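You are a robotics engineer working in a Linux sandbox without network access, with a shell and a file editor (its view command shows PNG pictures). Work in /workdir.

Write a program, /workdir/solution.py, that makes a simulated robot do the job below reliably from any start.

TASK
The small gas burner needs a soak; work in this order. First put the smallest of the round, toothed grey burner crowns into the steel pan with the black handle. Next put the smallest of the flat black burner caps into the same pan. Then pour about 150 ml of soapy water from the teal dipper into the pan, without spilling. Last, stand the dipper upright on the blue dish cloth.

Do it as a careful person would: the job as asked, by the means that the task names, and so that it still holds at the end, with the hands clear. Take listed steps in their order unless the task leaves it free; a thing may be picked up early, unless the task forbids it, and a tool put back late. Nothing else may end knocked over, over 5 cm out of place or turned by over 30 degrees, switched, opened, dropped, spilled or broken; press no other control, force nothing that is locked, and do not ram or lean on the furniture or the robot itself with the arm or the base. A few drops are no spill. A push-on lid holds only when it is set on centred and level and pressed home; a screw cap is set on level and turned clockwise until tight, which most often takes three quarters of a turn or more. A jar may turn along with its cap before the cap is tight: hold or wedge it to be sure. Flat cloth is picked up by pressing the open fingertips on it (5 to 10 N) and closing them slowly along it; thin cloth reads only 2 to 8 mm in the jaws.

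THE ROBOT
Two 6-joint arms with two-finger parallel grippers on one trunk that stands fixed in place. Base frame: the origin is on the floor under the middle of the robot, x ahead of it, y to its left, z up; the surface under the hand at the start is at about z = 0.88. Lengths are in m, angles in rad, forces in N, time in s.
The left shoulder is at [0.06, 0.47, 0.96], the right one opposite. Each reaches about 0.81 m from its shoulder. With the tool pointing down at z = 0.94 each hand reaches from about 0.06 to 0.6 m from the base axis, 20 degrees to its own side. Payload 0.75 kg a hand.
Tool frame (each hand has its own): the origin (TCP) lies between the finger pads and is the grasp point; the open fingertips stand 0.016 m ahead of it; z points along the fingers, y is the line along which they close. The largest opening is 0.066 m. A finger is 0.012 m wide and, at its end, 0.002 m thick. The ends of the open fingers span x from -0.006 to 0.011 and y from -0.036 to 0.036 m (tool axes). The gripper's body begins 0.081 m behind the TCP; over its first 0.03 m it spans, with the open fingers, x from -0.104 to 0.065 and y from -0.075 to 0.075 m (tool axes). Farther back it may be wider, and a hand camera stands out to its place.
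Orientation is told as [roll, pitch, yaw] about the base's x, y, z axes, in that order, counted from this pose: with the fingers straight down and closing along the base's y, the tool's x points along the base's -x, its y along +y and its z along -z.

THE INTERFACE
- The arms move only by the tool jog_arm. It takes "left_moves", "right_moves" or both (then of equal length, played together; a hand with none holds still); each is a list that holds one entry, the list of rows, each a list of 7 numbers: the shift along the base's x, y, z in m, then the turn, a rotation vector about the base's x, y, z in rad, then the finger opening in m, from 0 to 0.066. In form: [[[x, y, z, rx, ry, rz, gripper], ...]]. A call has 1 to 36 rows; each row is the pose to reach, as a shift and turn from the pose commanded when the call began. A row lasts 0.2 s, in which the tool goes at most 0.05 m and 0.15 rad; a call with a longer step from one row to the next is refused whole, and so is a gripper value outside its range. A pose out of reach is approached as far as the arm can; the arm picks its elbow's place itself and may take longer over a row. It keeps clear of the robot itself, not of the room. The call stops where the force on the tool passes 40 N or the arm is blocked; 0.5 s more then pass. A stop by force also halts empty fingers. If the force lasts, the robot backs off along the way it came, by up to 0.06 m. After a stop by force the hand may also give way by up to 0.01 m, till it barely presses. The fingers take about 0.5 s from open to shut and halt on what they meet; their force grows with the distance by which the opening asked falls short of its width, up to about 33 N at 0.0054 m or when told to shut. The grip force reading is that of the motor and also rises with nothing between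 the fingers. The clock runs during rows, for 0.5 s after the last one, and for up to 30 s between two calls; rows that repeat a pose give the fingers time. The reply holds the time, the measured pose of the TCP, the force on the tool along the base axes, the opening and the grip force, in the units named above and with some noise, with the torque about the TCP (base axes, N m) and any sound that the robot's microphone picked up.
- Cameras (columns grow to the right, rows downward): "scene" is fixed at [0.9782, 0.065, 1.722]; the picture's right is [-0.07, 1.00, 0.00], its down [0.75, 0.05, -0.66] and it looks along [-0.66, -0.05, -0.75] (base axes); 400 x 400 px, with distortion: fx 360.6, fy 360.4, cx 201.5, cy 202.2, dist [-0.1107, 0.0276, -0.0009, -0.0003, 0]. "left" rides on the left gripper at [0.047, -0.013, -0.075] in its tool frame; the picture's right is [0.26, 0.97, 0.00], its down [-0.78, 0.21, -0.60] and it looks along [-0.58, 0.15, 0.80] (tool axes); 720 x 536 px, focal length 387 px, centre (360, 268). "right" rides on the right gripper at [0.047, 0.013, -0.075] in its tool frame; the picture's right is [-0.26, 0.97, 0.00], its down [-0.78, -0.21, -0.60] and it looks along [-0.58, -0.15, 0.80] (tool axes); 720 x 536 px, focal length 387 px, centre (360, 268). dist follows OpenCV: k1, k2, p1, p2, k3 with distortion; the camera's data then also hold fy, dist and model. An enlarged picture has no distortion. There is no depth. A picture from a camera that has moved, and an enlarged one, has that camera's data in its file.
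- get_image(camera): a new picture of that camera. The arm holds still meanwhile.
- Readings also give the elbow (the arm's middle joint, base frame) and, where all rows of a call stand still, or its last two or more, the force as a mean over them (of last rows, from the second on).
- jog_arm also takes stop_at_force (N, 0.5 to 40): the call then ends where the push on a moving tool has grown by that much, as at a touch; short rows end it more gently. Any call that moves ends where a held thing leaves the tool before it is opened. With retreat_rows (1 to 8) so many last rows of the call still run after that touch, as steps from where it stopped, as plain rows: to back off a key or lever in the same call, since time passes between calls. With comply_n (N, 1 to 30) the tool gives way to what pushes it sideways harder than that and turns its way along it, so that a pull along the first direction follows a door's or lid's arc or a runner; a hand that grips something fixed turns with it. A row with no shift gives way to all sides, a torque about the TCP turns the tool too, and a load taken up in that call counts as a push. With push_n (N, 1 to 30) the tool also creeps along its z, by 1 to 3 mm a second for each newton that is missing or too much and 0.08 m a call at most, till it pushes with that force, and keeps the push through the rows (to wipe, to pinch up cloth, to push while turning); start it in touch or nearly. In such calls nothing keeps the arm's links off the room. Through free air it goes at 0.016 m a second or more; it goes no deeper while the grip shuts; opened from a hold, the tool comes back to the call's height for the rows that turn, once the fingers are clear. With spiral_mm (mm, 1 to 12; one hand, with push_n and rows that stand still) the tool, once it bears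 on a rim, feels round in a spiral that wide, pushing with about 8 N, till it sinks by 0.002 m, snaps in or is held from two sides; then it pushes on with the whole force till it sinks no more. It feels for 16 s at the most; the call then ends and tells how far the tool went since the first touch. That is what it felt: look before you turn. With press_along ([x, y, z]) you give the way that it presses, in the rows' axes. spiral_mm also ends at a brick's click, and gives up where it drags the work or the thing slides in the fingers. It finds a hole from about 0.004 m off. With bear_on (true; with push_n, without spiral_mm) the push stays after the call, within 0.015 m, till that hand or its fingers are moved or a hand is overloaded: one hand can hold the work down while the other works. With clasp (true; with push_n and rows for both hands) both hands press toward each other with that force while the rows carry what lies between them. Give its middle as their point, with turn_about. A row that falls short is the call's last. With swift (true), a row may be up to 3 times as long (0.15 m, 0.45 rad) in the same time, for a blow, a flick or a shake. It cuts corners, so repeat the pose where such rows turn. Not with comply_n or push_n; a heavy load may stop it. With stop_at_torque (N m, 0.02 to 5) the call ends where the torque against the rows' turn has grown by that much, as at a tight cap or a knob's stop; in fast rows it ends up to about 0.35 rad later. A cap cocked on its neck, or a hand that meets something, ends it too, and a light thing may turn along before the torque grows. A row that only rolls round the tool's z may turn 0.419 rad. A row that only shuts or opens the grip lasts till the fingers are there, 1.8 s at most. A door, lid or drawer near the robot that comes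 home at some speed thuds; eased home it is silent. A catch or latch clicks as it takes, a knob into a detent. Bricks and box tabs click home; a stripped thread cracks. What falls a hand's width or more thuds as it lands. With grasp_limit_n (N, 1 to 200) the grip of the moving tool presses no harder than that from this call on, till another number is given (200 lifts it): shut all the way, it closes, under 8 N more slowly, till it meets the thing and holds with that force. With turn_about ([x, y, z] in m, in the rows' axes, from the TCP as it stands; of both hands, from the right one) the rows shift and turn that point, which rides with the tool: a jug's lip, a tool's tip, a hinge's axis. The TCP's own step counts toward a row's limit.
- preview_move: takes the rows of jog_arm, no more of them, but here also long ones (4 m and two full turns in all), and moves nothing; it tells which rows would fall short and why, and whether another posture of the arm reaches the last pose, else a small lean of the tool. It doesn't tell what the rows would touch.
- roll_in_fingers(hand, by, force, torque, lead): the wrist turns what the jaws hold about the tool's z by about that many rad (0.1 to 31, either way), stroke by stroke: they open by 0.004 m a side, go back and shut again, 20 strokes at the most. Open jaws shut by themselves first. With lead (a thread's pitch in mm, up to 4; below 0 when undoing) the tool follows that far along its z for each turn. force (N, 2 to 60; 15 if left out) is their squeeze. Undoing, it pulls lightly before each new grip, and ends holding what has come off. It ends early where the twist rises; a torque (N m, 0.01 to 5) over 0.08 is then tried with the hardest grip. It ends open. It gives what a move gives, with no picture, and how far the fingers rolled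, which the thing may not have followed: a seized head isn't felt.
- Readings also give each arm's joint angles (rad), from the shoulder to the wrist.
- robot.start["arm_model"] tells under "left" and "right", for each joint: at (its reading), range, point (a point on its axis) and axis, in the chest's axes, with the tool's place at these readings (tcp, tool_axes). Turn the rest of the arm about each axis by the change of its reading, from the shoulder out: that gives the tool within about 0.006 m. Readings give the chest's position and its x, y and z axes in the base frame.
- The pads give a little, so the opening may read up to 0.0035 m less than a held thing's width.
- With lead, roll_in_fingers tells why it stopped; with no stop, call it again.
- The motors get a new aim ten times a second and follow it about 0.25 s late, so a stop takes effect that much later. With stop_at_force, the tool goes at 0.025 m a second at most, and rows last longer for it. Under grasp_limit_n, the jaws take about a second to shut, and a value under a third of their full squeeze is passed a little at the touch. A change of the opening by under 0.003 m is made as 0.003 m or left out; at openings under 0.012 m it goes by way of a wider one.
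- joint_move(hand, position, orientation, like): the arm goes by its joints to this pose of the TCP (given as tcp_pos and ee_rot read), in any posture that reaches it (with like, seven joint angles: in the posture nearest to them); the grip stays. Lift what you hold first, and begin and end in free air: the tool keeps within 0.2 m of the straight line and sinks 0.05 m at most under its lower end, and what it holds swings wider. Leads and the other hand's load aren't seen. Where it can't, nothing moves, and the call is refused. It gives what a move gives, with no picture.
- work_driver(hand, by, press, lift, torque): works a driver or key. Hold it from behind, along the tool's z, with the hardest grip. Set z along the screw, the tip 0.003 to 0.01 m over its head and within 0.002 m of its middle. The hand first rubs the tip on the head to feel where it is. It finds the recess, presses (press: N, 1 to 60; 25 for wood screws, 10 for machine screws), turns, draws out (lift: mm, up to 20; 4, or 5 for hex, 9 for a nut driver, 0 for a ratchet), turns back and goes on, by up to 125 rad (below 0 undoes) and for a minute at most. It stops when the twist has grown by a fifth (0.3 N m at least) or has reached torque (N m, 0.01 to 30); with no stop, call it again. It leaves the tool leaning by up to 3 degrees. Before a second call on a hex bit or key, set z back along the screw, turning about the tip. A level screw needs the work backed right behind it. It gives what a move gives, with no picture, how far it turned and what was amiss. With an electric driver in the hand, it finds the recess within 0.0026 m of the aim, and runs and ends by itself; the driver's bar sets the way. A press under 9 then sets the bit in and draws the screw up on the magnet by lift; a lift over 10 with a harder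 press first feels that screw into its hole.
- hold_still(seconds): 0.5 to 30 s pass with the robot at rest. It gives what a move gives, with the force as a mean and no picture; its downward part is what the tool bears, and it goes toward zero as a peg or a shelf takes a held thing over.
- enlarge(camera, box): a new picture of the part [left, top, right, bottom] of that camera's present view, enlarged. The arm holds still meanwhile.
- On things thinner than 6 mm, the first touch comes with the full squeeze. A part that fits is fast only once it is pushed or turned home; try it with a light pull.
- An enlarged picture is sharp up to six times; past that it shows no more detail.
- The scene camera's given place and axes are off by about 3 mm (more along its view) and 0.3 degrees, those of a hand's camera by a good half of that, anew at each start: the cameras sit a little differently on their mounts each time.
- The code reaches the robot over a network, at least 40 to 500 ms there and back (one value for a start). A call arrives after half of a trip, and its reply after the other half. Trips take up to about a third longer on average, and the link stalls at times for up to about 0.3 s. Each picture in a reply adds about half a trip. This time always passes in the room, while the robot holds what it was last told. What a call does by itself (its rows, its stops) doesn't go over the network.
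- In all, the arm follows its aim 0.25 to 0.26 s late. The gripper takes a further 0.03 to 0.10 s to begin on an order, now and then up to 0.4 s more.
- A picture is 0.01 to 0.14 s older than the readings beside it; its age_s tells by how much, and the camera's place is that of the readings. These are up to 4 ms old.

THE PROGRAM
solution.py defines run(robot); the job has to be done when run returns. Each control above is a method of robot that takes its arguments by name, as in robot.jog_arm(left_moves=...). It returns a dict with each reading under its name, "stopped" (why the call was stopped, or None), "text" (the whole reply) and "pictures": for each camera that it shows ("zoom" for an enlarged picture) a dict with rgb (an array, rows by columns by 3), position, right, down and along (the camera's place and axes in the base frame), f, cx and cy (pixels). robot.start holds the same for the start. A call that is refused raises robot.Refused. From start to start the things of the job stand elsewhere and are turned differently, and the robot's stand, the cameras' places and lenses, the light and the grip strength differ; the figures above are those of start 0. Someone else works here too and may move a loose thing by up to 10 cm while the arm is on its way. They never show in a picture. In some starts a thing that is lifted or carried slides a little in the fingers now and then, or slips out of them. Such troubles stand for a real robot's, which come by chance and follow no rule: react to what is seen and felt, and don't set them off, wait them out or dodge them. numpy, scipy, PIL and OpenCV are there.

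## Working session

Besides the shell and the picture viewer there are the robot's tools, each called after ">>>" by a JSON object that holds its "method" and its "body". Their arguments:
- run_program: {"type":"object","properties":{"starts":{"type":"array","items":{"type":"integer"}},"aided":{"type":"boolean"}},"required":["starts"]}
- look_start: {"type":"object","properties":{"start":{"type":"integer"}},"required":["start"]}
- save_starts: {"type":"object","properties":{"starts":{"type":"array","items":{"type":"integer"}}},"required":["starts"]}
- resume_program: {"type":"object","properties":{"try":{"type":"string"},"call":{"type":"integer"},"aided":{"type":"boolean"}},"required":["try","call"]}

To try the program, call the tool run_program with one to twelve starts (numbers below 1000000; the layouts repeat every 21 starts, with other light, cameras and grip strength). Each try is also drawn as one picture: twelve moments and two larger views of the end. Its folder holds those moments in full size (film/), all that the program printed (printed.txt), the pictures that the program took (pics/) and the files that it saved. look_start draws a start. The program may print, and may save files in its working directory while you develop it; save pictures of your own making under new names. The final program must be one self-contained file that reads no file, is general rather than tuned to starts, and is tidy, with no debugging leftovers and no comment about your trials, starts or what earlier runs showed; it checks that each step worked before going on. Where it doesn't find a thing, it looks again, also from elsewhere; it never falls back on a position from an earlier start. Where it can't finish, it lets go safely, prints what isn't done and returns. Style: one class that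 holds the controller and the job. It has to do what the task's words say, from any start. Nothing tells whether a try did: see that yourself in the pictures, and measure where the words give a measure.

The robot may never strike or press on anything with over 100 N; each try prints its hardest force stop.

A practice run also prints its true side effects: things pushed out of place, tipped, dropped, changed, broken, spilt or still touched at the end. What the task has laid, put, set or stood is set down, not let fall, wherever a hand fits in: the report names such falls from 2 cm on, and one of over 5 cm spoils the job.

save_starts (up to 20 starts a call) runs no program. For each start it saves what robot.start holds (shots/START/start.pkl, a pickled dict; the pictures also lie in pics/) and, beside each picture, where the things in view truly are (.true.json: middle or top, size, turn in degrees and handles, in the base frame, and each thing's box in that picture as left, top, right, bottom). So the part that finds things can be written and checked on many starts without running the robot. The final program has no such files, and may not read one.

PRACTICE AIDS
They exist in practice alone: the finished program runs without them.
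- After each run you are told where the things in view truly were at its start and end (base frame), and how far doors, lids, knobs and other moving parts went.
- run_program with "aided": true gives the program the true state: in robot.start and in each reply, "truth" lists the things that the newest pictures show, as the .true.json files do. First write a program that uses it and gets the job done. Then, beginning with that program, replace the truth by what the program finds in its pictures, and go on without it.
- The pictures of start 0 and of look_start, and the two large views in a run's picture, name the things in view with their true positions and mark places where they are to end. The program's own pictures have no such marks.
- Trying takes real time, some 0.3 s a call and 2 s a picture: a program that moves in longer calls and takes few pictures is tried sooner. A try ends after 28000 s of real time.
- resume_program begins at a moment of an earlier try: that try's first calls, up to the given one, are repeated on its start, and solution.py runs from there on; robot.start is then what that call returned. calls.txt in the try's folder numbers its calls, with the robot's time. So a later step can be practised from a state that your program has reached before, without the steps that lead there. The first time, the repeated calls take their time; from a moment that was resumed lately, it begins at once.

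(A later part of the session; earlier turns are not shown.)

View /tmp/m.png

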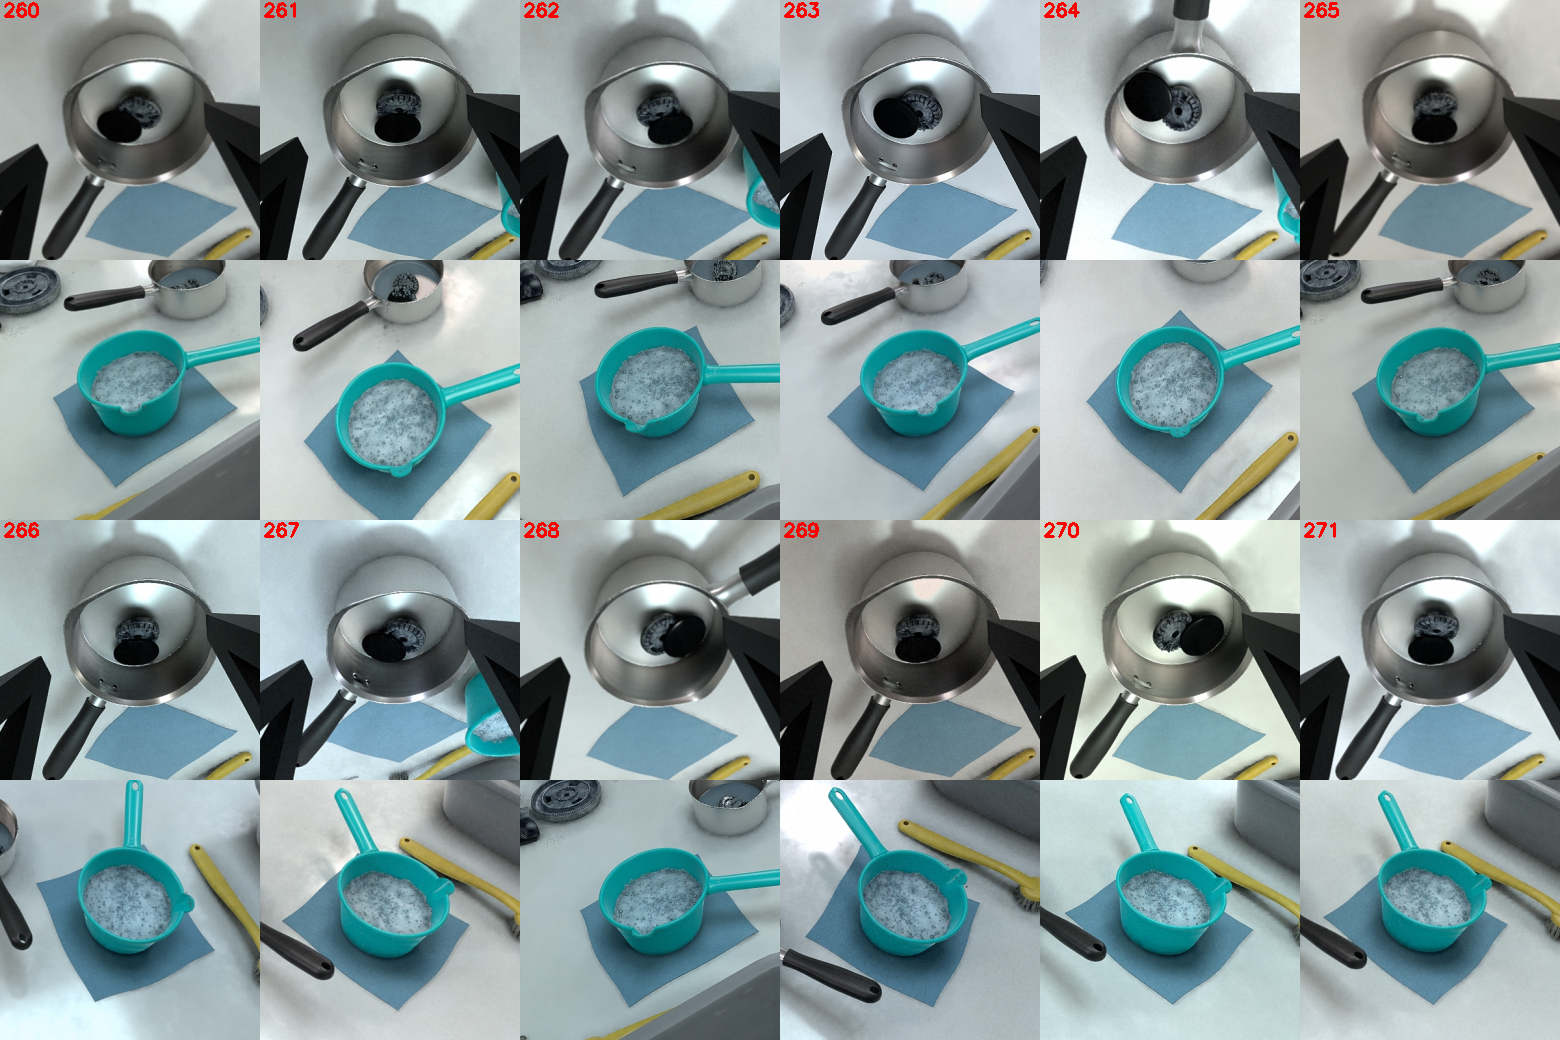

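```bash
cd /workdir; cat dev/ends2.py; ls runs/067_start260 runs/067_start260/film; cat runs/067_start260/printed.txt
```

```text
import sys,glob,cv2,numpy as np
sys.path.insert(0,'/workdir/dev')
ims=[]
for d in sorted(glob.glob(f'/workdir/runs/{sys.argv[1]}_*')):
    rs=sorted(glob.glob(d+'/pics/*_right.png')); zs=sorted(glob.glob(d+'/pics/*_zoom.png'))
    a=cv2.imread(rs[-1])[0:400,170:570]; b=cv2.imread(zs[-1])
    im=np.vstack([cv2.resize(x,(260,260),interpolation=cv2.INTER_AREA) for x in (a,b)])
    cv2.putText(im,d.split('start')[-1],(3,16),0,.6,(0,0,255),2); ims.append(im)
while len(ims)%6: ims.append(ims[0]*0)
cv2.imwrite('/tmp/m.png',np.vstack([np.hstack(ims[i:i+6]) for i in range(0,len(ims),6)]))
runs/067_start260:
calls.txt
film
film.png
pics
printed.txt
solution.py

runs/067_start260/film:
00_0s.png
01_17s.png
02_31s.png
03_56s.png
04_84s.png
05_106s.png
06_147s.png
07_190s.png
08_238s.png
09_305s.png
10_403s.png
11_461s.png
Trying again: the hand does not see the crown where it was thought to be.
Done; about 153 ml were poured.
```

```bash
cd /workdir; sed -n 1,480p solution.py
```

```text
"""Puts the small burner's crown and cap into the pan, pours 150 ml of soapy water on them
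and stands the dipper on the dish cloth."""
from contextlib import suppress
from itertools import cycle
from types import SimpleNamespace as Record

import cv2
import numpy as np
from numpy.linalg import inv, norm
from scipy.ndimage import maximum_filter1d
from scipy.optimize import least_squares
from scipy.spatial.transform import Rotation

TABLE = 0.88
TABLE_EDGE = 0.23
# Beyond this depth the worktop is taken to be crowded.
BARE_DEPTH = 0.49
TRAVEL_HEIGHT = 1.06
SKIM_HEIGHT = 0.025
OPEN = 0.066
LEANING = 0.027
TIPPED_CROWN = 0.52
PROPPED_TILT = 1.22
# Where the cap's middle is to lie between the pads, in the tool's frame.
DEEP_HOLD = np.array([0.001, 0, 0.004])
WANTED_ML = 150.0
UP = np.array([0.0, 0.0, 1.0])
TOOL_DOWN = np.diag([-1.0, 1.0, -1.0])
STOP_ROOM = 0.09
STRAIGHTEST_ELBOW = 0.36
BENT_ELBOW = 1.15
BENT_WRIST = 0.7
EASY_REACH = 0.582
# The joints sag by so many radians for each metre of the hand's lever; friction grows with what they bear.
SOFTNESS = np.array([0, 0.055, 0.01, 0.028, 0.018, 0])
LOADED_SOFTNESS = np.array([0, 0.08, 0.022, 0.144, 0.087, 0])
JOINT_PLAY = np.array([0.0025, 0.007, 0.0053, 0.0017, 0.003, 0.0028])
PLAY_PER_SAG = np.array([0, 0.38, 0.27, 0.2, 0, 0])
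TWISTS = (0.0, 1.2, -1.2)
TRIES = 14


# ------------------------------------------------------------------ geometry

def turn(vector):
    return Rotation.from_rotvec(vector).as_matrix()


def turn_vector(matrix):
    return Rotation.from_matrix(matrix).as_rotvec()


def heading(angle):
    angle = np.asarray(angle, float)
    return np.stack([np.cos(angle), np.sin(angle), 0 * angle], -1)


def bearing(start, end):
    return np.arctan2(end[1] - start[1], end[0] - start[0])


def wrap(angle):
    return (angle + np.pi) % (2 * np.pi) - np.pi


def pose(position=(0, 0, 0), rotation=np.eye(3)):
    frame = np.zeros(np.broadcast_shapes(np.shape(position)[:-1], rotation.shape[:-2]) + (4, 4))
    frame[..., :3, :3], frame[..., :3, 3], frame[..., 3, 3] = rotation, position, 1
    return frame


def standing(position, yaw=0.0, height=TABLE):
    return pose([position[0], position[1], height], turn(UP * yaw))


def origin(frame):
    return frame[..., :3, 3]


def yaw_of(frame):
    return np.arctan2(frame[1, 0], frame[0, 0])


def apart(one, other):
    return norm(origin(one)[:2] - origin(other)[:2])


def apply(frame, points):
    return points @ np.swapaxes(frame[..., :3, :3], -1, -2) + origin(frame)[..., None, :]


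def between(start, end, count=24):
    share = np.linspace(0, 1, count)[:, None]
    spin = turn_vector(end[:3, :3] @ start[:3, :3].T)
    return pose(origin(start) + share * (origin(end) - origin(start)), turn(share * spin) @ start[:3, :3])


def rings(*radius_and_height, count=72):
    circle = heading(np.arange(count) * 2 * np.pi / count)
    return np.vstack([circle * radius + UP * height for radius, height in radius_and_height])


def finger(gap, side):
    """Corners of one finger's cross-sections from its tip to its root, in the tool's frame."""
    return np.array([[0.002 + edge * (0.007 + 0.31 * back), side * (gap / 2 + out), 0.016 - back]
                     for back in np.linspace(0, 0.072, 10) for edge in (-1, 1)
                     for out in (0.1 * back, 0.002 + 0.375 * back)])


def block(*spans):
    return np.stack(np.meshgrid(*spans), -1).reshape(-1, 3)


def hand_parts(gap):
    return [finger(gap, -1), finger(gap, 1), block((-0.03, 0.065), (-0.075, 0.075), (-0.16, -0.078)),
            block((-0.104, -0.03), (-0.025, 0.025), (-0.125, -0.078))]


def fingers(gap):
    return np.vstack([finger(gap, -1), finger(gap, 1)])


PALM = block(np.linspace(-0.104, 0.065, 12), np.linspace(-0.075, 0.075, 7), -0.078)
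HAND = np.vstack([fingers(OPEN), PALM])


# ------------------------------------------------------------------ kinematics

def chain(arm, angles):
    """The tool's frames at rows of joint angles, and their Jacobians."""
    frame, axes, points = pose(np.zeros((len(angles), 3))), [], []
    for axis, point, angle in zip(arm.axes, arm.points, (angles - arm.home).T):
        axes.append(frame[:, :3, :3] @ axis)
        points.append(frame[:, :3, :3] @ point + origin(frame))
        rotation = turn(angle[:, None] * axis)
        frame = frame @ pose(point - rotation @ point, rotation)
    frame, axes = frame @ arm.tool, np.stack(axes, 1)
    sweeps = np.cross(axes, origin(frame)[:, None] - np.stack(points, 1))
    return frame, np.concatenate([sweeps, 0.2 * axes], 2).transpose(0, 2, 1)


def true_tool(arm, angles):
    return pose(arm.shift) @ chain(arm, np.atleast_2d(angles) + arm.offsets)[0]


def solve(arm, frames):
    """Joint readings that truly bring the tool to the frames; not numbers where it cannot get."""
    frames = pose(-arm.shift) @ np.reshape(frames, (-1, 4, 4))
    angles = np.tile([0, 0, 1.3, 0, 1.5, 0.0], (len(frames), 1))
    way = origin(frames) - arm.points[1]
    angles[:, 0] = arm.axes[0, 2] * np.arctan2(way[:, 1], way[:, 0])
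    for _ in range(30):
        reached, jacobian = chain(arm, angles)
        spin = turn_vector(frames[:, :3, :3] @ reached[:, :3, :3].transpose(0, 2, 1))
        miss = np.c_[origin(frames) - origin(reached), 0.2 * spin]
        if np.abs(miss).max() < 1e-5:
            break
        across = jacobian.transpose(0, 2, 1)
        step = np.linalg.solve(across @ jacobian + 1e-5 * np.eye(6), across @ miss[..., None])[..., 0]
        angles += step / np.maximum(1, np.abs(step).max(1, keepdims=True) / 0.4)
    angles -= arm.offsets
    angles[:, 5] = wrap(angles[:, 5])
    angles[norm(miss, axis=1) > 1e-3] = np.nan
    return angles


def continuous(roll, angles):
    """Paths of joint angles with the wrist's roll going on from `roll` without a jump."""
    angles = angles.copy()
    steps = wrap(np.diff(angles[..., 5], axis=-1, prepend=roll))
    angles[..., 5] = roll + np.cumsum(steps, -1)
    return angles


def give(arm, angles):
    """How far the joints sag at rows of angles, and how far friction holds them back."""
    sag = -chain(arm, angles)[1][:, 2] * (LOADED_SOFTNESS if arm.holding is DIPPER else SOFTNESS)
    return sag, JOINT_PLAY + PLAY_PER_SAG * np.abs(sag)


def margin(arm, angles):
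    """How far the joints stay from their stops."""
    return np.nan_to_num(np.minimum(angles - arm.limits[0], arm.limits[1] - angles).min(-1), nan=-1.0)


# ------------------------------------------------------------------ pictures

def view_of(picture):
    axes = Rotation.from_matrix(np.c_[picture['right'], picture['down'], picture['along']]).as_matrix()
    return Record(rgb=picture['rgb'], frame=pose(picture['position'], axes), dist=picture.get('dist', (0, 0)),
                  focal=np.array([picture['f'], picture.get('fy', picture['f'])]),
                  centre=np.array([picture['cx'], picture['cy']]),
                  free=np.pad(np.ones(np.subtract(picture['rgb'].shape[:2], 4), np.float32), 2))


def project(view, points):
    local = (points - origin(view.frame)) @ view.frame[:3, :3]
    ray = local[..., :2] / np.maximum(local[..., 2:], 1e-3)
    square = np.minimum((ray ** 2).sum(-1, keepdims=True), 1.5)
    return ray * (1 + view.dist[0] * square + view.dist[1] * square ** 2) * view.focal + view.centre


def pixel_size(view, point):
    return norm(point - origin(view.frame)) / view.focal[0]


def sample(image, pixels):
    pixels = np.clip(pixels - 0.5, -1e4, 1e4).astype(np.float32)
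    return cv2.remap(image, pixels[..., 0], pixels[..., 1], cv2.INTER_LINEAR, borderMode=cv2.BORDER_REPLICATE)


def cover(view, points, border):
    """Marks the part of a picture that a convex body hides."""
    hull = cv2.convexHull(np.int32(np.clip(project(view, points), -1e4, 1e4)))
    cv2.fillConvexPoly(view.free, hull, 0)
    cv2.polylines(view.free, [hull], True, 0, 2 * border)


def look_through(view, opening):
    """Marks all of a picture as hidden but for what shows through a convex opening."""
    view.free *= cv2.fillConvexPoly(np.zeros_like(view.free), cv2.convexHull(np.int32(project(view, opening))), 1)


def level_grid(middle, height, half, step):
    span = np.arange(-half, half + 1e-9, step)
    return np.stack(np.broadcast_arrays(middle[0] + span[:, None], middle[1] + span, height), -1)


def darkness(view):
    grey = view.rgb.mean(2, dtype=np.float32)
    return -grey / max(np.percentile(grey, 80), 30)


def tealness(view):
    return np.minimum(view.rgb @ np.float32([-1, 2, -1]), view.rgb @ np.float32([-2, 2, 0])) / 120


def ring_score(image, free, radius, soft, signed):
    """How much of a circle of this radius (in cells) round each cell runs along an edge."""
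    smooth = cv2.GaussianBlur(image, (0, 0), 1.0)
    slope = -np.gradient(smooth, axis=0) - 1j * np.gradient(smooth, axis=1)
    slope = free * slope / (np.abs(slope) + soft)
    span = np.arange(-int(radius) - 3, int(radius) + 4)
    offset = span[:, None] + 1j * span
    weight = np.exp(-0.5 * (np.abs(offset) - radius) ** 2)
    outward = offset / np.maximum(np.abs(offset), 1)
    terms = [(slope ** power, outward ** power * weight / weight.sum()) for power in ((1, 2) if signed else (2,))]
    return sum(cv2.filter2D(np.float32(part(field)), -1, np.float32(part(kernel)), borderType=cv2.BORDER_CONSTANT)
               for field, kernel in terms for part in (np.real, np.imag)) / len(terms)


def candidates(view, kind, middle, half):
    """Places within `half` of the middle where a thing of this kind may stand, the likeliest first."""
    step = 0.002
    cells = level_grid(middle, TABLE + kind.height, half + kind.radius + 0.01, step)
    pixels = project(view, cells)
    image = cv2.GaussianBlur(kind.image(view), (0, 0), max(0.3, 0.4 * step / pixel_size(view, middle)))
    score = ring_score(sample(image, pixels), sample(view.free, pixels), kind.radius / step, kind.soft, kind.signed)
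    score[np.abs(cells[..., :2] - middle[:2]).max(-1) > half] = 0
    best = (score >= cv2.dilate(score, np.ones((15, 15)))) & (score > 0.1)
    return cells[best][np.argsort(-score[best])]


def handle_direction(view, kind, place):
    """The direction in which a bar of the handle's colour leaves the vessel, and how clearly it does."""
    angles = np.arange(0, 2 * np.pi, 0.02)
    axis = np.linspace(*kind.handle, 30)[7:-4]
    bar = heading(angles)[:, None] * axis[:, :1] + UP * axis[:, 2:] + [*place[:2], TABLE]
    aside = heading(angles + np.pi / 2)[:, None]
    coloured = np.float32(kind.image(view) > kind.handle_tone)
    coloured = cv2.GaussianBlur(coloured, (0, 0), 0.003 / pixel_size(view, place))
    left, middle, right = (sample(coloured, project(view, bar + aside * shift)) for shift in (-0.022, 0, 0.022))
    free = sample(view.free, project(view, bar))
    score = (free * middle * (1 - 0.6 * np.maximum(left, right))).mean(1) + 0.3 * (free * middle).min(1)
    score = cv2.GaussianBlur(np.tile(score, 3)[None], (0, 0), 3)[0, len(angles):-len(angles)]
    return wrap(angles[np.argmax(score)]), score.max()


def pattern(view, point):
    """How strongly the picture is patterned at the fineness that a crown's teeth have at this point."""
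    blur = max(0.7, 0.0005 / pixel_size(view, point))
    fine, coarse = (cv2.GaussianBlur(darkness(view), (0, 0), width) for width in (blur, 3 * blur))
    return np.abs(fine - coarse)


def top_matches(view, kind, frame):
    """Whether a part's top is patterned on every side that shows, for a crown, or mostly plain, for a cap."""
    top = apply(frame, rings(*[(radius, kind.top) for radius in (0.004, 0.008, 0.012, 0.015, 0.018)]))
    pixels = project(view, top).reshape(5, 8, 9, 2).swapaxes(0, 1).reshape(8, -1, 2)
    sectors, shows = sample(pattern(view, origin(frame)), pixels), sample(view.free, pixels).min(1) > 0.99
    if np.median(sectors) < 0.014:
        return kind is CAP
    return kind is CROWN and np.all(np.median(sectors, 1)[shows] > 0.011)


def onto_teeth(view, kind, place):
    """The place near by at which a crown covers the most pattern; its outline alone may lead to its shadow."""
    cells = level_grid(place, place[2], 2 * kind.radius, 0.001)
    disc = np.float32(norm(level_grid((0, 0), 0, kind.radius, 0.001), axis=-1) < kind.radius)
    patterned = np.minimum(sample(pattern(view, place), project(view, cells)), 0.03)
    return cells.reshape(-1, 3)[np.argmax(cv2.filter2D(patterned, -1, disc, borderType=cv2.BORDER_CONSTANT))]


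def stands_free(view, frame):
    """Whether bright bare table shows round a dark part, as it does not round the big crown's inner ring."""
    around, part = (-sample(darkness(view), project(view, apply(frame, rings(ring)))[None])
                    for ring in ((0.042, 0), (0.015, 0.01)))
    return np.percentile(around, 70) > 1.5 * np.median(part)


def is_steel(view, frame):
    """Whether the wall inside a pan's rim is not black, as the wok burner's ring is."""
    return np.median(sample(darkness(view), project(view, apply(frame, rings((0.055, 0.071))))[None])) < -0.2


def outline(view, frame, parts):
    """Points on the outline of a thing made of convex parts: (own points, pixels, outward normals)."""
    hulls, found = [], []
    for cloud, count in parts:
        corners = project(view, apply(frame, cloud)).astype(np.float32)
        hull = cv2.convexHull(corners, returnPoints=False)[:, 0]
        hulls.append(corners[hull])
        hull = np.r_[hull, hull[0]]
        way = np.r_[0, np.cumsum(norm(np.diff(corners[hull], axis=0), axis=1))]
        stops = np.arange(count) * way[-1] / count
        points = np.stack([np.interp(stops, way, axis) for axis in cloud[hull].T], -1)
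        pixels = project(view, apply(frame, points))
        along = np.roll(pixels, -1, 0) - np.roll(pixels, 1, 0)
        found.append(np.c_[points, pixels, along[:, ::-1] * [1, -1] / (norm(along, axis=1, keepdims=True) + 1e-9)])
    found = np.array([row for own, rows in zip(hulls, found) for row in rows
                      if all(hull is own or cv2.pointPolygonTest(hull, tuple(row[3:5]), True) < -2 for hull in hulls)])
    return found[:, :3], found[:, 3:5], found[:, 5:]


def edge_offsets(image, pixels, normals, reach, signed):
    """How far along each normal the image falls off most steeply, and by how much it falls there."""
    steps = np.arange(-int(reach) - 3, int(reach) + 3.1, 0.5)
    profile = sample(image, pixels[:, None] + normals[:, None] * steps[:, None])
    fall = profile[:, :-6] - profile[:, 6:]
    if not signed:
        fall = cv2.GaussianBlur(np.abs(fall), (7, 1), 0)
    steps = steps[3:-3]
    best = np.argmax(fall * (1 - 0.4 * (steps / steps[-1]) ** 2), axis=1)
    height = fall[np.arange(len(fall)), best]
    weight = np.maximum(fall - 0.6 * height[:, None], 0) * (np.abs(steps - steps[best, None]) <= 2.5) + 1e-12
    return weight @ steps / weight.sum(1), height


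def fit(view, kind, frame, spread, reach, pivot=(0, 0, 0)):
    """Moves a thing's outline onto the picture's edges, which lie within `reach` of it. `spread` tells how far
    it may shift and turn about its `pivot`. Returns its frame and the share of its visible outline that was found."""
    image = cv2.GaussianBlur(kind.image(view), (0, 0), 0.8)
    size, spread, change = pixel_size(view, origin(frame)), np.array(spread), np.zeros(6)

    def moved(x):
        about = frame @ pose(pivot)
        return pose(origin(about) + x[:3] * spread[:3], turn(x[3:] * spread[3:]) @ about[:3, :3]) @ inv(pose(pivot))

    def misses(x):
        return ((project(view, apply(moved(x), points)) - edges) * normals).sum(1)[seen] * size

    def cost(x):
        miss = misses(x) / max(reach / 5, 0.5 * size)
        return np.r_[np.sign(miss) * np.sqrt(np.log1p(miss ** 2)) * 0.7, x]

    for reach in np.geomspace(reach, 0.0015, 5):
        points, pixels, normals = outline(view, moved(change), kind.parts)
        offsets, falls = edge_offsets(image, pixels, normals, max(reach / size, 1.5), kind.signed)
        edges = pixels + normals * offsets[:, None]
        seen = (falls > kind.contrast) & (sample(view.free, edges[None])[0] > 0.99)
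        change = least_squares(cost, change, max_nfev=12).x
    visible = max(sample(view.free, pixels[None]).sum(), 0.6 * len(points))
    return moved(change), np.sum(np.abs(misses(change)) < max(0.0009, size)) / visible


# ------------------------------------------------------------------ the things

CROWN = Record(name='crown', gap=0.046, release=0.0525, radius=0.023, height=0.015, top=0.02, handle=None,
               rim=0.012, pitch=0.25, tips=0.001, shortfall=0.002, scene_share=0.33, hand_share=0.54,
               image=darkness, signed=True, soft=0.04, contrast=0.06, tilt_error=1.0,
               parts=[(rings((0.0236, 0.012), (0.0236, 0.014), (0.0213, 0.02)), 60)])
CAP = Record(name='cap', gap=0.053, release=0.058, radius=0.0265, height=0.003, top=0.005, handle=None,
             rim=0.001, pitch=0.5, tips=-0.003, shortfall=0.008, scene_share=0.55, hand_share=0.55,
             image=darkness, signed=True, soft=0.04, contrast=0.1, tilt_error=0.02,
             parts=[(rings((0.0265, 0.0008), (0.0265, 0.0035), (0.0251, 0.005)), 60)])
PAN = Record(name='pan', radius=0.068, height=0.071, top=0.072, inside=0.064, outside=0.0655, floor=0.004,
             scene_share=0.48, hand_share=0.48,
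             handle=np.array([[0.08, 0, 0.06], [0.21, 0, 0.087]]), handle_tone=-0.42,
             image=darkness, signed=False, soft=0.01, contrast=0.1, tilt_error=0.05,
             parts=[(np.vstack([rings((0.0682, 0.071)),
                                [[x, 40 * x * x - 0.076, 0.071] for x in (-0.008, 0, 0.008)]]), 100)])
DIPPER = Record(name='dipper', gap=0.02, radius=0.075, height=0.082, top=0.088, scene_share=0.35, hand_share=0.35,
                handle=np.array([[0.08, 0, 0.078], [0.2, 0, 0.084]]), handle_tone=0.45,
                image=tealness, signed=True, soft=0.05, contrast=0.15, tilt_error=0.012,
                parts=[(rings((0.0752, 0.079), (0.0752, 0.082), (0.074, 0.083)), 100),
                       (rings((0.071, 0.078), (0.0563, 0.0025), (0.0538, 0)), 100),
                       (np.array([[x, side * width, z] for x, width, heights in
                                  ((0.08, 0.011, (0.0745, 0.0825)), (0.19, 0.0131, (0.0815, 0.0863)))
                                  for side in (-1, 1) for z in heights]), 60)])
KINDS = {kind.name: kind for kind in (CROWN, CAP, PAN, DIPPER)}
CLOTH_SIDE = 0.2
CLOTH_SHOWING = 0.7

# The hand takes the dipper's handle from its sides, leaning back so that the handle's end bears under the hand.
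HANDLE_ROTATION = turn(UP * np.pi) @ turn([0, -0.5, 0]) @ TOOL_DOWN
HANDLE_GRIP = pose(np.array([0.11, 0, 0.082]) + 0.03 * HANDLE_ROTATION[:, 2], HANDLE_ROTATION)
SWING_GRIP = np.array([0.115, 0, 0.074])
GRIPPED = np.array([0.11, 0, 0.078])
BEARING = np.array([0.185, 0, 0.084])
DIPPER_BOWL = np.vstack([rings((0.056, 0), (0.062, 0.03), (0.076, 0.08), count=24), rings((0.03, 0), count=8)])
DIPPER_BODY = np.vstack([DIPPER_BOWL, block(np.linspace(0.09, 0.207, 8), 0, 0.076)])
# A slow stream runs down the dipper's wall and leaves it at the foot, so foot and spout both go over the pan.
DIPPER_FOOT = np.array([0, -0.056, 0])
DIPPER_LIP = np.array([0, -0.085, 0.083])
FOOT_BEHIND = 0.024
CARRY_HEIGHT = 1.0
DRY_TILT = 0.2
# The water stands over the lip before it runs: about so many millilitres stay in beyond what a level allows.
HELD_BACK = 106.0
# Water is this share of the volume that the cone under its visible edge has.
FILLED_SHARE = 0.885


def water_below(tilt, point):
    """Millilitres that the dipper holds under a level through its own `point` when it is tilted to its spout."""
    heights = np.arange(0.0025, 0.085, 0.001)
    radii = 0.0545 + 0.19 * heights
    cut = np.clip((point[1] + (point[2] - heights) / np.tan(max(tilt, 0.03))) / radii, -1, 1)
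    return FILLED_SHARE * 1000 * np.sum(radii ** 2 * (np.pi - np.arccos(cut) + cut * np.sqrt(1 - cut ** 2)))


def water_line(view, frame):
    """Height of the water over the dipper's foot at points round its wall; not numbers where it is hidden."""
    angles = np.radians(np.arange(-60, 241, 2.0))
    heights = np.arange(0.076, 0.025, -0.00025)
    wall = apply(frame, heading(angles)[:, None] * (0.0545 + 0.19 * heights)[:, None] + UP * heights[:, None])
    colours = sample(cv2.GaussianBlur(view.rgb.astype(np.float32), (0, 0), 0.8), project(view, wall))
    teal = colours[..., 0] < 0.55 * colours[..., 1]
    dry = np.clip(np.argmin(teal, axis=1), 0, len(heights) - 1)
    rows = np.arange(len(angles))
    toward = origin(view.frame) - origin(frame)
    facing = heading(angles) @ frame[:3, :3].T @ toward / norm(toward[:2]) < -0.35
    below = colours[rows, np.minimum(dry + 20, len(heights) - 1)].mean(1)
    good = facing & (dry > 4) & (below > 0.45 * np.median(below[facing]))
    return np.where(good, (wall[rows, dry, 2] - origin(frame)[2]) / frame[2, 2], np.nan)


class Soak:
    """The controller of both arms and the job."""

    def __init__(self, robot):
        self.robot = robot
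        self.left, self.right = self.describe('left'), self.describe('right')
        self.note(robot.start)
        self.scene = view_of(robot.start['pictures']['scene'])
        self.scene_shift, self.twists = np.zeros(3), cycle(TWISTS)
        self.places, self.marks, self.decoys, self.cloth = {}, {}, [], None
        self.hold, self.toppled, self.poor_azimuths = None, 0, []
        self.held_back, self.full, self.poured, self.tipped = HELD_BACK, None, 0.0, 0.0
        self.take_over(self.left)
        self.take_over(self.right)

    # -------------------------------------------------------------- arms

    def describe(self, name):
        start = self.robot.start
        model, chest = start['arm_model'][name], np.array(start['chest position'])
        home, limits, points, axes = (np.delete(model[key], 2, 0) for key in ('at', 'range', 'point', 'axis'))
        limits = limits + [STOP_ROOM, -STOP_ROOM]
        limits[2, 0] = max(limits[2, 0], STRAIGHTEST_ELBOW)
        tool = pose(model['tcp'] + chest, Rotation.from_matrix(np.transpose(model['tool_axes'])).as_matrix())
        rotation = Rotation.from_euler('xyz', start[name + '_ee_rot']).as_matrix() @ TOOL_DOWN
        mount = inv(pose(start[name + '_tcp_pos'], rotation)) @ view_of(start['pictures'][name]).frame
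        return Record(name=name, inward=-np.sign(points[1, 1]), home=home, limits=limits.T, points=points + chest,
                      axes=axes / norm(axes, axis=1)[:, None], tool=tool, mount=mount,
                      offsets=np.zeros(6), shift=np.zeros(3), mount_shift=np.zeros(3), sights=[],
                      asked=None, adrift=True, sag=np.zeros(6), slack=np.zeros(6),
                      opening=OPEN, holding=None, taken=None, first_gap=None)

    def take_over(self, arm):
```

```bash
cd /workdir; sed -n 480,960p solution.py
```

```text
    def take_over(self, arm):
        """Aims the arm at its own readings, so that it is known what pose the rows of a call count from."""
        arm.asked, arm.adrift = arm.angles, False
        with suppress(self.robot.Refused):
            self.note(self.robot.joint_move(hand=arm.name, position=arm.position, orientation=arm.orientation,
                                            like=np.insert(arm.angles, 2, 0).tolist()))
        (arm.sag,), (play,) = give(arm, arm.angles[None])
        arm.slack = np.clip(arm.asked + arm.sag - arm.angles, -play, play)

    def note(self, reply):
        for arm in (self.left, self.right):
            arm.angles = np.delete(reply[arm.name + '_joint angles'], 2)
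            arm.position, arm.orientation = reply[arm.name + '_tcp_pos'], reply[arm.name + '_ee_rot']
            arm.gap = reply[arm.name + '_finger_gap']

    def play(self, arm, rows):
        """Plays rows in one call. False if they fell short, which leaves it in doubt what the arm aims at."""
        reply = self.robot.jog_arm(**{arm.name + '_moves': [rows]})
        self.note(reply)
        stopped = bool(reply['stopped']) or 'out of reach' in reply['text']
        arm.adrift |= stopped
        return not stopped

    def tool(self, arm):
        return true_tool(arm, arm.angles)[0]

    def jog(self, arm, path):
        """One call through rows of joint angles, with the joints' sag and play made up for.
        False if the arm was stopped."""
        before, lag, (sags, plays) = arm.angles, arm.asked - arm.angles, give(arm, path)
        side, anchor, aims = np.clip(arm.slack / plays[0], -1, 1), arm.angles, [arm.asked]
        for angles, sag, play in zip(path, sags, plays):
            moved = np.abs(angles - anchor) > 0.002
            side = np.where(moved, np.sign(angles - anchor), side)
            anchor = np.where(moved, angles, anchor)
            aim = angles + lag + (side * play - arm.slack) - (sag - arm.sag)
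            aims.append(np.clip(aim, arm.limits[0] + 0.01, arm.limits[1] - 0.01))
        frames = chain(arm, np.array(aims + aims[-1:] * 2))[0]
        spins = turn_vector(frames[1:, :3, :3] @ frames[0, :3, :3].T)
        rows = np.c_[origin(frames[1:]) - origin(frames[0]), spins, np.full(len(spins), arm.opening)]
        stopped = not self.play(arm, rows.tolist())
        arm.asked = arm.angles if stopped else aims[-1]
        (sag,), (play,) = give(arm, arm.angles[None])
        stuck = np.clip(arm.slack + (arm.asked - arm.angles - lag) + (sag - arm.sag), -play, play)
        arm.slack = np.where((np.abs(arm.angles - before) > 0.002) & (not stopped), side * play, stuck)
        arm.sag = sag
        self.check_load(arm)
        return not stopped

    @staticmethod
    def check_load(arm):
        if arm.holding and arm.gap < 0.004:
            kind, arm.holding = arm.holding, None
            raise RuntimeError(f'the {kind.name} slipped out of the hand')

    def glide(self, arm, path, speed):
        """Goes along a path of joint angles, easing in and out. False if the arm was stopped."""
        path = np.clip(np.vstack([arm.angles, path]), arm.limits[0] + 0.02, arm.limits[1] - 0.02)
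        frames = chain(arm, path)[0]
        shifts = norm(np.diff(origin(frames), axis=0), axis=1)
        spins = norm(turn_vector(frames[1:, :3, :3] @ frames[:-1, :3, :3].transpose(0, 2, 1)), axis=1)
        way = np.r_[0, np.cumsum(np.maximum(shifts / 0.018, spins / 0.06) / speed + 1e-9)]
        calls = int(way[-1] // 32) + 1
        share = np.linspace(0, 1, int(way[-1] / calls) + 3)[1:]
        stops = (np.arange(calls)[:, None] + share ** 2 * (3 - 2 * share)) * way[-1] / calls
        return all(self.jog(arm, np.stack([np.interp(row, way, joint) for joint in path.T], -1)) for row in stops)

    def follow(self, arm, path, speed=1.0):
        """Goes to the end of a path. A stretched arm's own friction can stop it; it then goes on more slowly."""
        if margin(arm, path[-1]) < -0.15 or np.isnan(path).any():
            raise RuntimeError(f'the {arm.name} arm does not reach there')
        for slower in (1, 2, 3):
            if self.glide(arm, path, speed / slower):
                return
            if arm.angles[2] > BENT_ELBOW:
                break
            path = path[np.argmin(norm(path - arm.angles, axis=1)):]
        raise RuntimeError(f'the {arm.name} arm was stopped')

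    def move(self, arm, frame, speed=1.0, within=None):
        """Goes straight to the frame, and once or twice more if it comes to rest over `within` off it."""
        for _ in range(3):
            self.follow(arm, continuous(arm.angles[5], solve(arm, between(self.tool(arm), frame, 12))), speed)
            miss = inv(frame) @ self.tool(arm)
            if within is None or max(norm(origin(miss)), 0.1 * norm(turn_vector(miss[:3, :3]))) < within:
                return

    def lift(self, arm, shifts, speed, within=None):
        """Shifts the hand by the first of the shifts that the arm makes with ease."""
        lifted = pose(shifts) @ self.tool(arm)
        self.move(arm, lifted[np.argmax(np.minimum(margin(arm, solve(arm, lifted)), 0.08))], speed, within)

    def travel(self, arm, frame):
        """Goes to the frame by way of a height that clears everything on the table."""
        stops = [arm.angles]
        for end in (self.tool(arm), frame):
            lifts = np.linspace(max(0, TRAVEL_HEIGHT - end[2, 3]), 0, 8)
            angles = solve(arm, pose(lifts[:, None] * UP) @ end)
            stops += list(angles[margin(arm, angles) > 0.05][:1])
        stops.append(solve(arm, frame)[0])
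        self.follow(arm, np.vstack([np.linspace(a, b, 12) for a, b in zip(stops, stops[1:])]))
        if arm.adrift:
            self.take_over(arm)

    @staticmethod
    def before(arm, frame, back):
        """The tool's frame `back` before the given one, pitched and twisted no more than the joints need."""
        changes = block(0, np.arange(10) * -0.05, np.arange(-5, 6) * 0.05)
        frames = frame @ pose(rotation=turn(changes @ HANDLE_ROTATION)) @ pose(-UP * back)
        score = 20 * np.minimum(margin(arm, solve(arm, frames)), 0.05) - norm(changes, axis=1)
        return frames[np.argmax(score)]

    def withdraw(self, arm):
        """Draws a hand that is down among the things back along its fingers."""
        if self.tool(arm)[2, 3] < 0.97 and arm.holding is not DIPPER:
            self.move(arm, self.before(arm, self.tool(arm), 0.1), 0.5)

    def grip(self, arm, opening):
        arm.opening, arm.holding = float(np.clip(opening, 0, OPEN)), None
        self.play(arm, [[0, 0, 0, 0, 0, 0, arm.opening]] * 5)

    def grasp(self, arm, kind, place):
        """Shuts the fingers on the thing that stands at the place."""
        self.grip(arm, 0)
        if abs(arm.gap - kind.gap) > 0.009:
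            self.grip(arm, OPEN)
            raise RuntimeError(f'the fingers missed the {kind.name}')
        arm.holding, arm.taken, arm.first_gap = kind, place, arm.gap
        self.hold = inv(self.tool(arm)) @ place
        del self.places[kind.name]

    def wait(self, seconds):
        self.note(self.robot.hold_still(seconds=seconds))

    def park(self, arm):
        """Takes the arm out of the scene camera's way, folded along the table's edge."""
        rest = standing(arm.points[1], 1.45 * arm.inward, 1.13) @ pose((0.2, 0, 0), TOOL_DOWN)
        if arm.holding is DIPPER:
            self.carry(standing((0.4, 0.22), 2.4, CARRY_HEIGHT))
        elif norm(origin(self.tool(arm)) - origin(rest)) > 0.04:
            self.travel(arm, rest)

    def clearance(self, points, ignore=(), in_pan=False):
        """How far each cloud of points stays from the things on the table."""
        gaps = [np.ones(points.shape[:-1])]
        for name, frame in self.places.items():
            kind, local = KINDS[name], apply(inv(frame), points)
            if name in ignore:
                continue
            radius = norm(local[..., :2], axis=-1)
            beside = kind.inside - radius if in_pan and kind is PAN else radius - kind.radius - 0.004
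            above = local[..., 2] - kind.top
            inside = np.minimum(np.maximum(beside, above), 0)
            gaps.append(np.hypot(np.maximum(beside, 0), np.maximum(above, 0)) + inside)
            if kind.handle is not None:
                root, end = kind.handle
                along = np.clip((local[..., :1] - root[0]) / (end[0] - root[0]), 0, 1)
                gaps.append(norm(local - root - along * (end - root), axis=-1) - 0.012)
        return np.min(gaps, axis=(0, -1))

    # -------------------------------------------------------------- seeing

    def scene_view(self, picture):
        view = view_of(picture)
        view.frame = pose(self.scene_shift) @ view.frame
        for arm in (self.left, self.right):
            for part in hand_parts(arm.gap):
                cover(view, apply(self.tool(arm), part), 3)
        return view

    def overview(self):
        return self.scene_view(self.robot.get_image(camera='scene')['pictures']['scene'])

    def zoom(self, point, half):
        """An enlarged picture from the scene camera of what lies within `half` of the point."""
        size = self.scene.rgb.shape[0]
        width = int(np.clip(2 * half / pixel_size(self.scene, point), size / 6, size))
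        corner = np.clip(project(self.scene, point) - width / 2, 0, size - width).astype(int).tolist()
        reply = self.robot.enlarge(camera='scene', box=corner + [corner[0] + width, corner[1] + width])
        return self.scene_view(reply['pictures']['zoom'])

    def camera(self, arm):
        return self.tool(arm) @ pose(arm.mount_shift) @ arm.mount

    def hand_view(self, arm):
        view = view_of(self.robot.get_image(camera=arm.name)['pictures'][arm.name])
        view.frame = self.camera(arm)
        for side in (-1, 1):
            cover(view, apply(self.tool(arm), finger(arm.gap, side)), 12)
        return view

    def spot(self, view, kind, near, half, spread, least_share, height=TABLE):
        """The frame of the thing of this kind that the picture shows best within `half` of `near`,
        or None if less than `least_share` of its outline shows."""
        known, best = self.places.get(kind.name), None
        lowered = Record(**{**vars(view), 'frame': pose(UP * (TABLE - height)) @ view.frame})
        guesses = []
        for place in candidates(lowered, kind, near, half)[:4]:
            direction, clear = (0.0, 1.0) if kind.handle is None else handle_direction(view, kind, place)
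            if clear > 0.4:
                guesses.append((onto_teeth(lowered, kind, place) if kind is CROWN else place, direction))
            elif known is not None and apart(known, pose(place)) < 0.025:
                guesses.append((place, yaw_of(known)))
        if known is not None and apart(known, pose(near)) < 0.01:
            guesses.append((origin(known), yaw_of(known)))
        for place, direction in guesses:
            frame, share = fit(view, kind, standing(place, direction, height), spread, 0.005)
            if share > least_share and self.passes_for(view, kind, frame, height == TABLE):
                best, least_share = frame, share + 0.02
        return best

    def passes_for(self, view, kind, frame, on_table):
        """Whether what has the outline of a thing of this kind also has its looks, and is not ruled out."""
        if any(other is kind and apart(frame, place) < 1.5 * kind.radius for other, place in self.decoys):
            return False
        if kind is PAN:
            return 'pan' in self.places and apart(self.places['pan'], frame) < 0.12 or is_steel(view, frame)
        return kind is DIPPER or top_matches(view, kind, frame) and (not on_table or stands_free(view, frame))

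    def look_for(self, kind, near, half):
        """Looks for a thing with the scene camera."""
        size = 0.03 if kind.handle is None else 0.16
        view = self.zoom(np.r_[near[:2], TABLE + kind.top / 2], max(half, 0.03) + size)
        if self.left.holding:
            cover(view, apply(self.dipper(), DIPPER_BOWL), 3)
        frame = self.spot(view, kind, near, half, (0.01, 0.01, 1e-6, 1e-6, 1e-6, 0.05), kind.scene_share)
        if frame is not None:
            self.places[kind.name] = frame
            self.keep_mark(kind, origin(frame))
        return frame is not None

    def keep_mark(self, kind, place):
        """Keeps the place where the scene camera shows a thing as a landmark for the hands. If the thing has not
        moved, a hand that saw it elsewhere meanwhile was wrong, and learns from that."""
        mark, error = self.marks.get(kind.name), 0.004 if kind is CROWN else 0.002
        if mark is None or mark.shown is None or norm(mark.shown - place) > 0.004:
            self.marks[kind.name] = Record(place=place, shown=place, error=error)
        elif mark.error > error and norm(mark.place - place) < 0.04:
            mark.place, mark.error = place, error
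            for arm in (self.left, self.right):
                if any(sight.mark is mark for sight in arm.sights):
                    self.calibrate(arm)

    def has_left(self, kind, place, within):
        """Whether the thing was last seen over `within` off the place; for the dipper, a turn counts too."""
        now = self.places[kind.name]
        return apart(place, now) > within or kind is DIPPER and abs(wrap(yaw_of(now) - yaw_of(place))) > 0.15

    def check_place(self, kind, within):
        """Breaks off if the scene camera shows that the thing has been moved."""
        place = self.places[kind.name]
        if self.look_for(kind, origin(place), 0.12) and self.has_left(kind, place, within):
            raise RuntimeError(f'the {kind.name} is not where it was')
        self.places[kind.name] = place

    def find(self, kind):
        """Finds a thing wherever it stands: at its last place, in the whole scene, and else with a hand."""
        known = self.places.get(kind.name)
        if known is not None and self.look_for(kind, origin(known), 0.02):
            return
        self.park(self.left)
        self.park(self.right)
        everywhere = np.array([0.5, 0, TABLE]), 0.6
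        for middle, half in (everywhere if known is None else (origin(known), 0.2), everywhere):
            places = candidates(self.overview(), kind, middle, half)
            places = [place for place in places if 0.17 < place[0] < 0.75 and not self.in_pan(place, kind)]
            if any(self.look_for(kind, place, kind.radius) for place in places[:8]):
                return
        arm = self.left if kind is DIPPER else self.right
        likeliest = origin(self.places.get(kind.name, self.places.get('pan', pose(middle))))
        if any(self.sight(arm, kind, place, 0.15) for place in self.sweep(arm, likeliest)):
            return
        if kind.handle is None:
            self.places.pop(kind.name, None)
        self.decoys.clear()
        raise RuntimeError(f'the {kind.name} is nowhere to be seen')

    def in_pan(self, place, kind):
        return kind is not PAN and 'pan' in self.places and norm((place - origin(self.places['pan']))[:2]) < PAN.radius

    def sweep(self, arm, likeliest):
        """Points the hand's camera at one part of the table after the other, the likeliest first."""
        bearings, twist = arm.inward * np.array([0.1, 0.5, 0.9, 1.2]), next(self.twists)
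        places = origin(standing(arm.points[1])) + np.vstack([reach * heading(bearings) for reach in (0.3, 0.48)])
        for place in sorted([origin(standing(likeliest)), *places], key=lambda place: norm(place - likeliest)):
            if self.peer(arm, place, 0.22, twist):
                yield place

    def peer(self, arm, point, distance, twist=0.0, lean=0.2):
        """Brings the hand where its camera sees the point between the fingertips. False if it cannot."""
        outward = bearing(arm.points[1], point)
        leans = lean + np.arange(0, 0.7, 0.1)
        rotations = turn(UP * outward) @ turn(leans[:, None] * [0, -1, 0]) @ turn(UP * twist) @ TOOL_DOWN
        frames = pose(point - rotations @ [0.03 - 0.4 * distance, 0, distance], rotations)
        good = margin(arm, solve(arm, frames)) > 0.1
        if good.any():
            self.travel(arm, frames[np.argmax(good)])
        return good.any()

    def sight(self, arm, kind, near=None, half=0.12):
        """Looks for a thing with the hand's camera, and learns from it how the arm's readings err."""
        sure = len(arm.sights) >= 3
        tilt = 0.02 if sure or kind is CROWN else 0.07
        spread = (0.01, 0.01, 0.004 if sure else 0.015, tilt, tilt, 0.05)
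        view, near = self.hand_view(arm), origin(self.places[kind.name]) if near is None else near
        frame = self.spot(view, kind, near, half, spread, kind.hand_share)
        if frame is None or self.in_pan(origin(frame), kind):
            return False
        mark = self.marks.get(kind.name)
        if mark is None or norm((mark.place - origin(frame))[:2]) > (0.012 if sure else 0.06):
            mark = Record(place=origin(standing(origin(frame))), shown=mark and mark.shown, error=0.03)
            self.marks[kind.name] = mark
        seen = inv(view.frame) @ frame
        arm.sights.append(Record(angles=arm.angles, seen=seen, mark=mark, kind=kind))
        self.calibrate(arm)
        frame = self.camera(arm) @ seen
        self.places[kind.name] = standing(origin(frame), yaw_of(frame), (frame[2, 3] + TABLE) / 2)
        return True

    def look_down(self, kind, twist):
        """Brings the right hand's camera over a thing. False if it does not show the thing there."""
        arm = self.right
        return self.peer(arm, origin(self.places[kind.name]), 0.2, twist, 0.15) and self.sight(arm, kind)

    def confirm(self, kind):
        """Rules out the place of a thing unless the right hand sees it there too."""
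        if not any(self.look_down(kind, twist) for twist in TWISTS[:2]):
            self.decoys.append((kind, self.places.pop(kind.name)))
            raise RuntimeError(f'the hand does not see the {kind.name} where it was thought to be')

    @staticmethod
    def calibrate(arm):
        """Fits the offsets of the arm's joints, foot and camera to all that its camera has seen."""
        marks = list({id(sight.mark): sight.mark for sight in arm.sights}.values())
        which = [[id(mark) for mark in marks].index(id(sight.mark)) for sight in arm.sights]
        angles, seen = (np.array([getattr(sight, key) for sight in arm.sights]) for key in ('angles', 'seen'))
        middles = np.array([pose(UP * sight.kind.height) for sight in arm.sights])
        errors = 0.001 + 0.004 * norm(origin(seen), axis=1)[:, None]
        tilt_errors = np.array([[sight.kind.tilt_error] for sight in arm.sights])
        spread = np.r_[0.015, 0.015, 0.015, 0.05, 0.05, 0.02, 0.01, 0.01, 0.004, [0.0015] * 3]

        def cost(x):
            arm.offsets, arm.shift, arm.mount_shift = np.split(x[:12] * spread, [6, 9])
            places = np.array([mark.place + np.r_[shift * mark.error, 0]
                               for mark, shift in zip(marks, x[12:].reshape(-1, 2))])
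            found = true_tool(arm, angles) @ pose(arm.mount_shift) @ arm.mount @ seen @ middles
            misses = (origin(found) - origin(middles) - places[which]) / errors
            return np.r_[x, misses.ravel(), (found[:, :2, 2] / tilt_errors).ravel()]

        cost(least_squares(cost, np.zeros(12 + 2 * len(marks)), loss='soft_l1', f_scale=1.5).x)

    def learn_arm(self, arm, kind, distance):
        """Looks at a thing from three sides, so that the arm's error is known before the hand goes near."""
        for twist, lean, more in ((0.0, 0.2, 0.05), (1.1, 0.4, 0.0), (-1.1, 0.1, 0.02)):
            if self.peer(arm, origin(self.places[kind.name]) + UP * kind.height, distance + more, twist, lean):
                self.sight(arm, kind)

    def range_scene(self):
        """Corrects the scene camera's distance by the size at which it shows the standing dipper."""
        if not self.look_for(DIPPER, origin(self.places['dipper']), 0.02):
            return
        place = self.places['dipper']
        view = self.zoom(origin(place) + UP * 0.05, 0.115)
        frame, share = fit(view, DIPPER, place, (0.02, 0.02, 0.02, 1e-6, 1e-6, 0.02), 0.003)
        if share > 0.6:
            self.scene_shift = self.scene_shift + origin(place) - origin(frame)
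            self.marks.clear()

    def see_cloth(self, view):
        """Corrects the middle of the blue cloth as far as the picture calls for. Returns the share of it that shows."""
        step = 0.004
        cover(view, apply(self.dipper() if self.left.holding else self.places['dipper'], DIPPER_BOWL), 2)
        cover(view, apply(self.places['pan'], rings((PAN.radius, 0), (PAN.radius, PAN.top))), 2)
        cells = level_grid((0.55, 0), TABLE, 0.55, step)
        colours, free = sample(view.rgb, project(view, cells)), sample(view.free, project(view, cells))
        shade = colours.mean(2) * free
        white = np.median(colours[shade > np.percentile(shade[shade > 0], 60)], axis=0)
        red, green, blue = np.moveaxis(colours / white, 2, 0)
        bluish = (red < 0.72 * blue) & (red > 0.45 * blue) & (green < 0.93 * blue) & (blue > 0.3)
        votes = np.float32(free * np.where(bluish, 1, -0.3 * (red > 0.5)))
        around, yaws = level_grid((0, 0), 0, 0.148, step), np.arange(16) * np.pi / 32
        squares = [np.float32(np.abs(around @ turn(UP * yaw)).max(-1) < CLOTH_SIDE / 2) for yaw in yaws]
        score = np.max([cv2.filter2D(votes, -1, square / square.sum()) for square in squares], axis=0)
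        best = np.argmax(score if self.cloth is None else score - 0.8 * norm(cells - self.cloth, axis=-1))
        if score.flat[best] > 0.15:
            self.cloth = cells.reshape(-1, 3)[best]
        return score.flat[best]

    def find_cloth(self):
        """Finds the cloth, with the left hand's camera if the scene camera shows too little of it."""
        arm = self.left
        self.park(arm)
        if self.see_cloth(self.overview()) < CLOTH_SHOWING:
            self.learn_arm(arm, DIPPER, 0.17)
            for _ in self.sweep(arm, origin(self.places['dipper']) if self.cloth is None else self.cloth):
                if self.see_cloth(self.hand_view(arm)) > CLOTH_SHOWING:
                    break
            self.park(arm)
        if self.cloth is None:
            raise RuntimeError('the cloth is nowhere to be seen')

    # -------------------------------------------------------------- crown and cap

    def lean_of_crown(self):
        """The line along which the crown leans if it has tipped from its stem onto its rim; nil if it stands
        upright. Seen from straight above, a lean to either side narrows its outline alike."""
        arm, middle = self.right, pose(UP * CROWN.height)
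        if self.peer(arm, origin(self.places['crown']), 0.12, lean=-0.3):
            self.sight(arm, CROWN)
        view, place = self.hand_view(arm), origin(self.places['crown'] @ middle)

        def share(lean):
            frames = pose(place, turn(np.cross(UP, [lean, -lean]))) @ inv(middle)
            return sum(fit(view, CROWN, frame, [0.004] * 3 + [0.03] * 3, 0.004, origin(middle))[1] for frame in frames)

        return max([np.zeros(3), *TIPPED_CROWN * heading(np.arange(12) * np.pi / 12)], key=share)

    def plan_pinch(self, kind, lean):
        """The tool's frame for taking a part from the table across its lean, with level fingertips clear of its
        neighbours."""
        arm, place = self.right, origin(self.places[kind.name])
        yaws, pitches, _ = block(np.arange(-12, 12) * np.pi / 12, np.arange(-5, 6) * 0.125, 0).T
        rotations = turn(yaws[:, None] * UP) @ turn(pitches[:, None] * [0, 1, 0]) @ TOOL_DOWN
        lowest = np.sign(-rotations[:, 2, 0].round(3))
        tips = np.c_[0.002 + 0.004 * lowest, 0 * lowest, 0 * lowest + 0.016]
        frames = pose(place + UP * kind.tips, rotations) @ pose(-tips)
        angles = solve(arm, frames)
        reach = np.minimum(margin(arm, angles), margin(arm, solve(arm, pose(UP * 0.11) @ frames)))
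        room = self.clearance(apply(frames, HAND), ignore=[kind.name])
        score = 30 * np.minimum(room, 0.03) + 3 * np.minimum(reach, 0.2) - np.abs(np.abs(pitches) - kind.pitch)
        score -= 0.05 * np.abs(np.nan_to_num(angles[:, 5])) + 0.5 * (pitches < 0)
        score -= 5 * np.abs(rotations[:, :, 1] @ lean)
        good = (reach > 0.03) & (room > -0.003)
        if not good.any():
            raise RuntimeError(f'the hand cannot get at the {kind.name}')
        return inv(pose(place)) @ frames[np.argmax(np.where(good, score, -np.inf))]

    def close_in(self, arm, kind, aim, backs):
        """Goes down to a thing step by step, seeing after each step that it is still there."""
        self.travel(arm, aim(self.places[kind.name], backs[0]))
        for back in backs:
            place = self.places[kind.name]
            self.move(arm, aim(place, back), 0.5, 0.003)
            seen = self.sight(arm, kind) or self.look_for(kind, origin(place), 0.02)
            if not seen or self.has_left(kind, place, 0.015):
                raise RuntimeError(f'the {kind.name} is not where it was')

    def pick(self, kind):
        """Takes the part and lifts it just off the table."""
        arm = self.right
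        self.grip(arm, OPEN)
        self.find(PAN)
        self.find(kind)
        self.confirm(kind)
        may_have_tipped = kind is CROWN and arm.taken is not None
        pinch = self.plan_pinch(kind, self.lean_of_crown() if may_have_tipped else np.zeros(3))

        def aim(place, back=0.0):
            return pose(origin(place) + UP * back) @ pinch

        self.close_in(arm, kind, aim, (0.11, 0.06, kind.top + 0.012 - kind.tips))
        place = self.places[kind.name]
        self.move(arm, aim(place, kind.top + 0.008 - kind.tips), 0.3, 0.0012)
        with suppress(RuntimeError):
            self.move(arm, aim(place), 0.3)
            if self.tool(arm)[2, 3] - aim(place)[2, 3] > kind.shortfall:
                self.move(arm, aim(place), 0.3)
        self.grasp(arm, kind, standing(origin(self.tool(arm) @ inv(pinch))))
        pan = self.places['pan']
        away = max(0, 0.145 - apart(pan, place)) * heading(bearing(origin(pan), origin(place)))
        self.lift(arm, UP * SKIM_HEIGHT + np.array([[1], [0.5], [0]]) * away, 0.6)

    def load(self):
        """Points of the right hand's fingers and of the part in them, in the tool's frame."""
        kind = self.right.holding
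        part = rings((kind.radius, kind.rim), (0.01, 0), count=24)
        return np.vstack([fingers(kind.release), apply(self.hold, part)])

    def room_for_load(self, frames):
        """How far the right hand and its part stay from the things, whether they are outside the pan or in it."""
        points = apply(frames, self.load())
```

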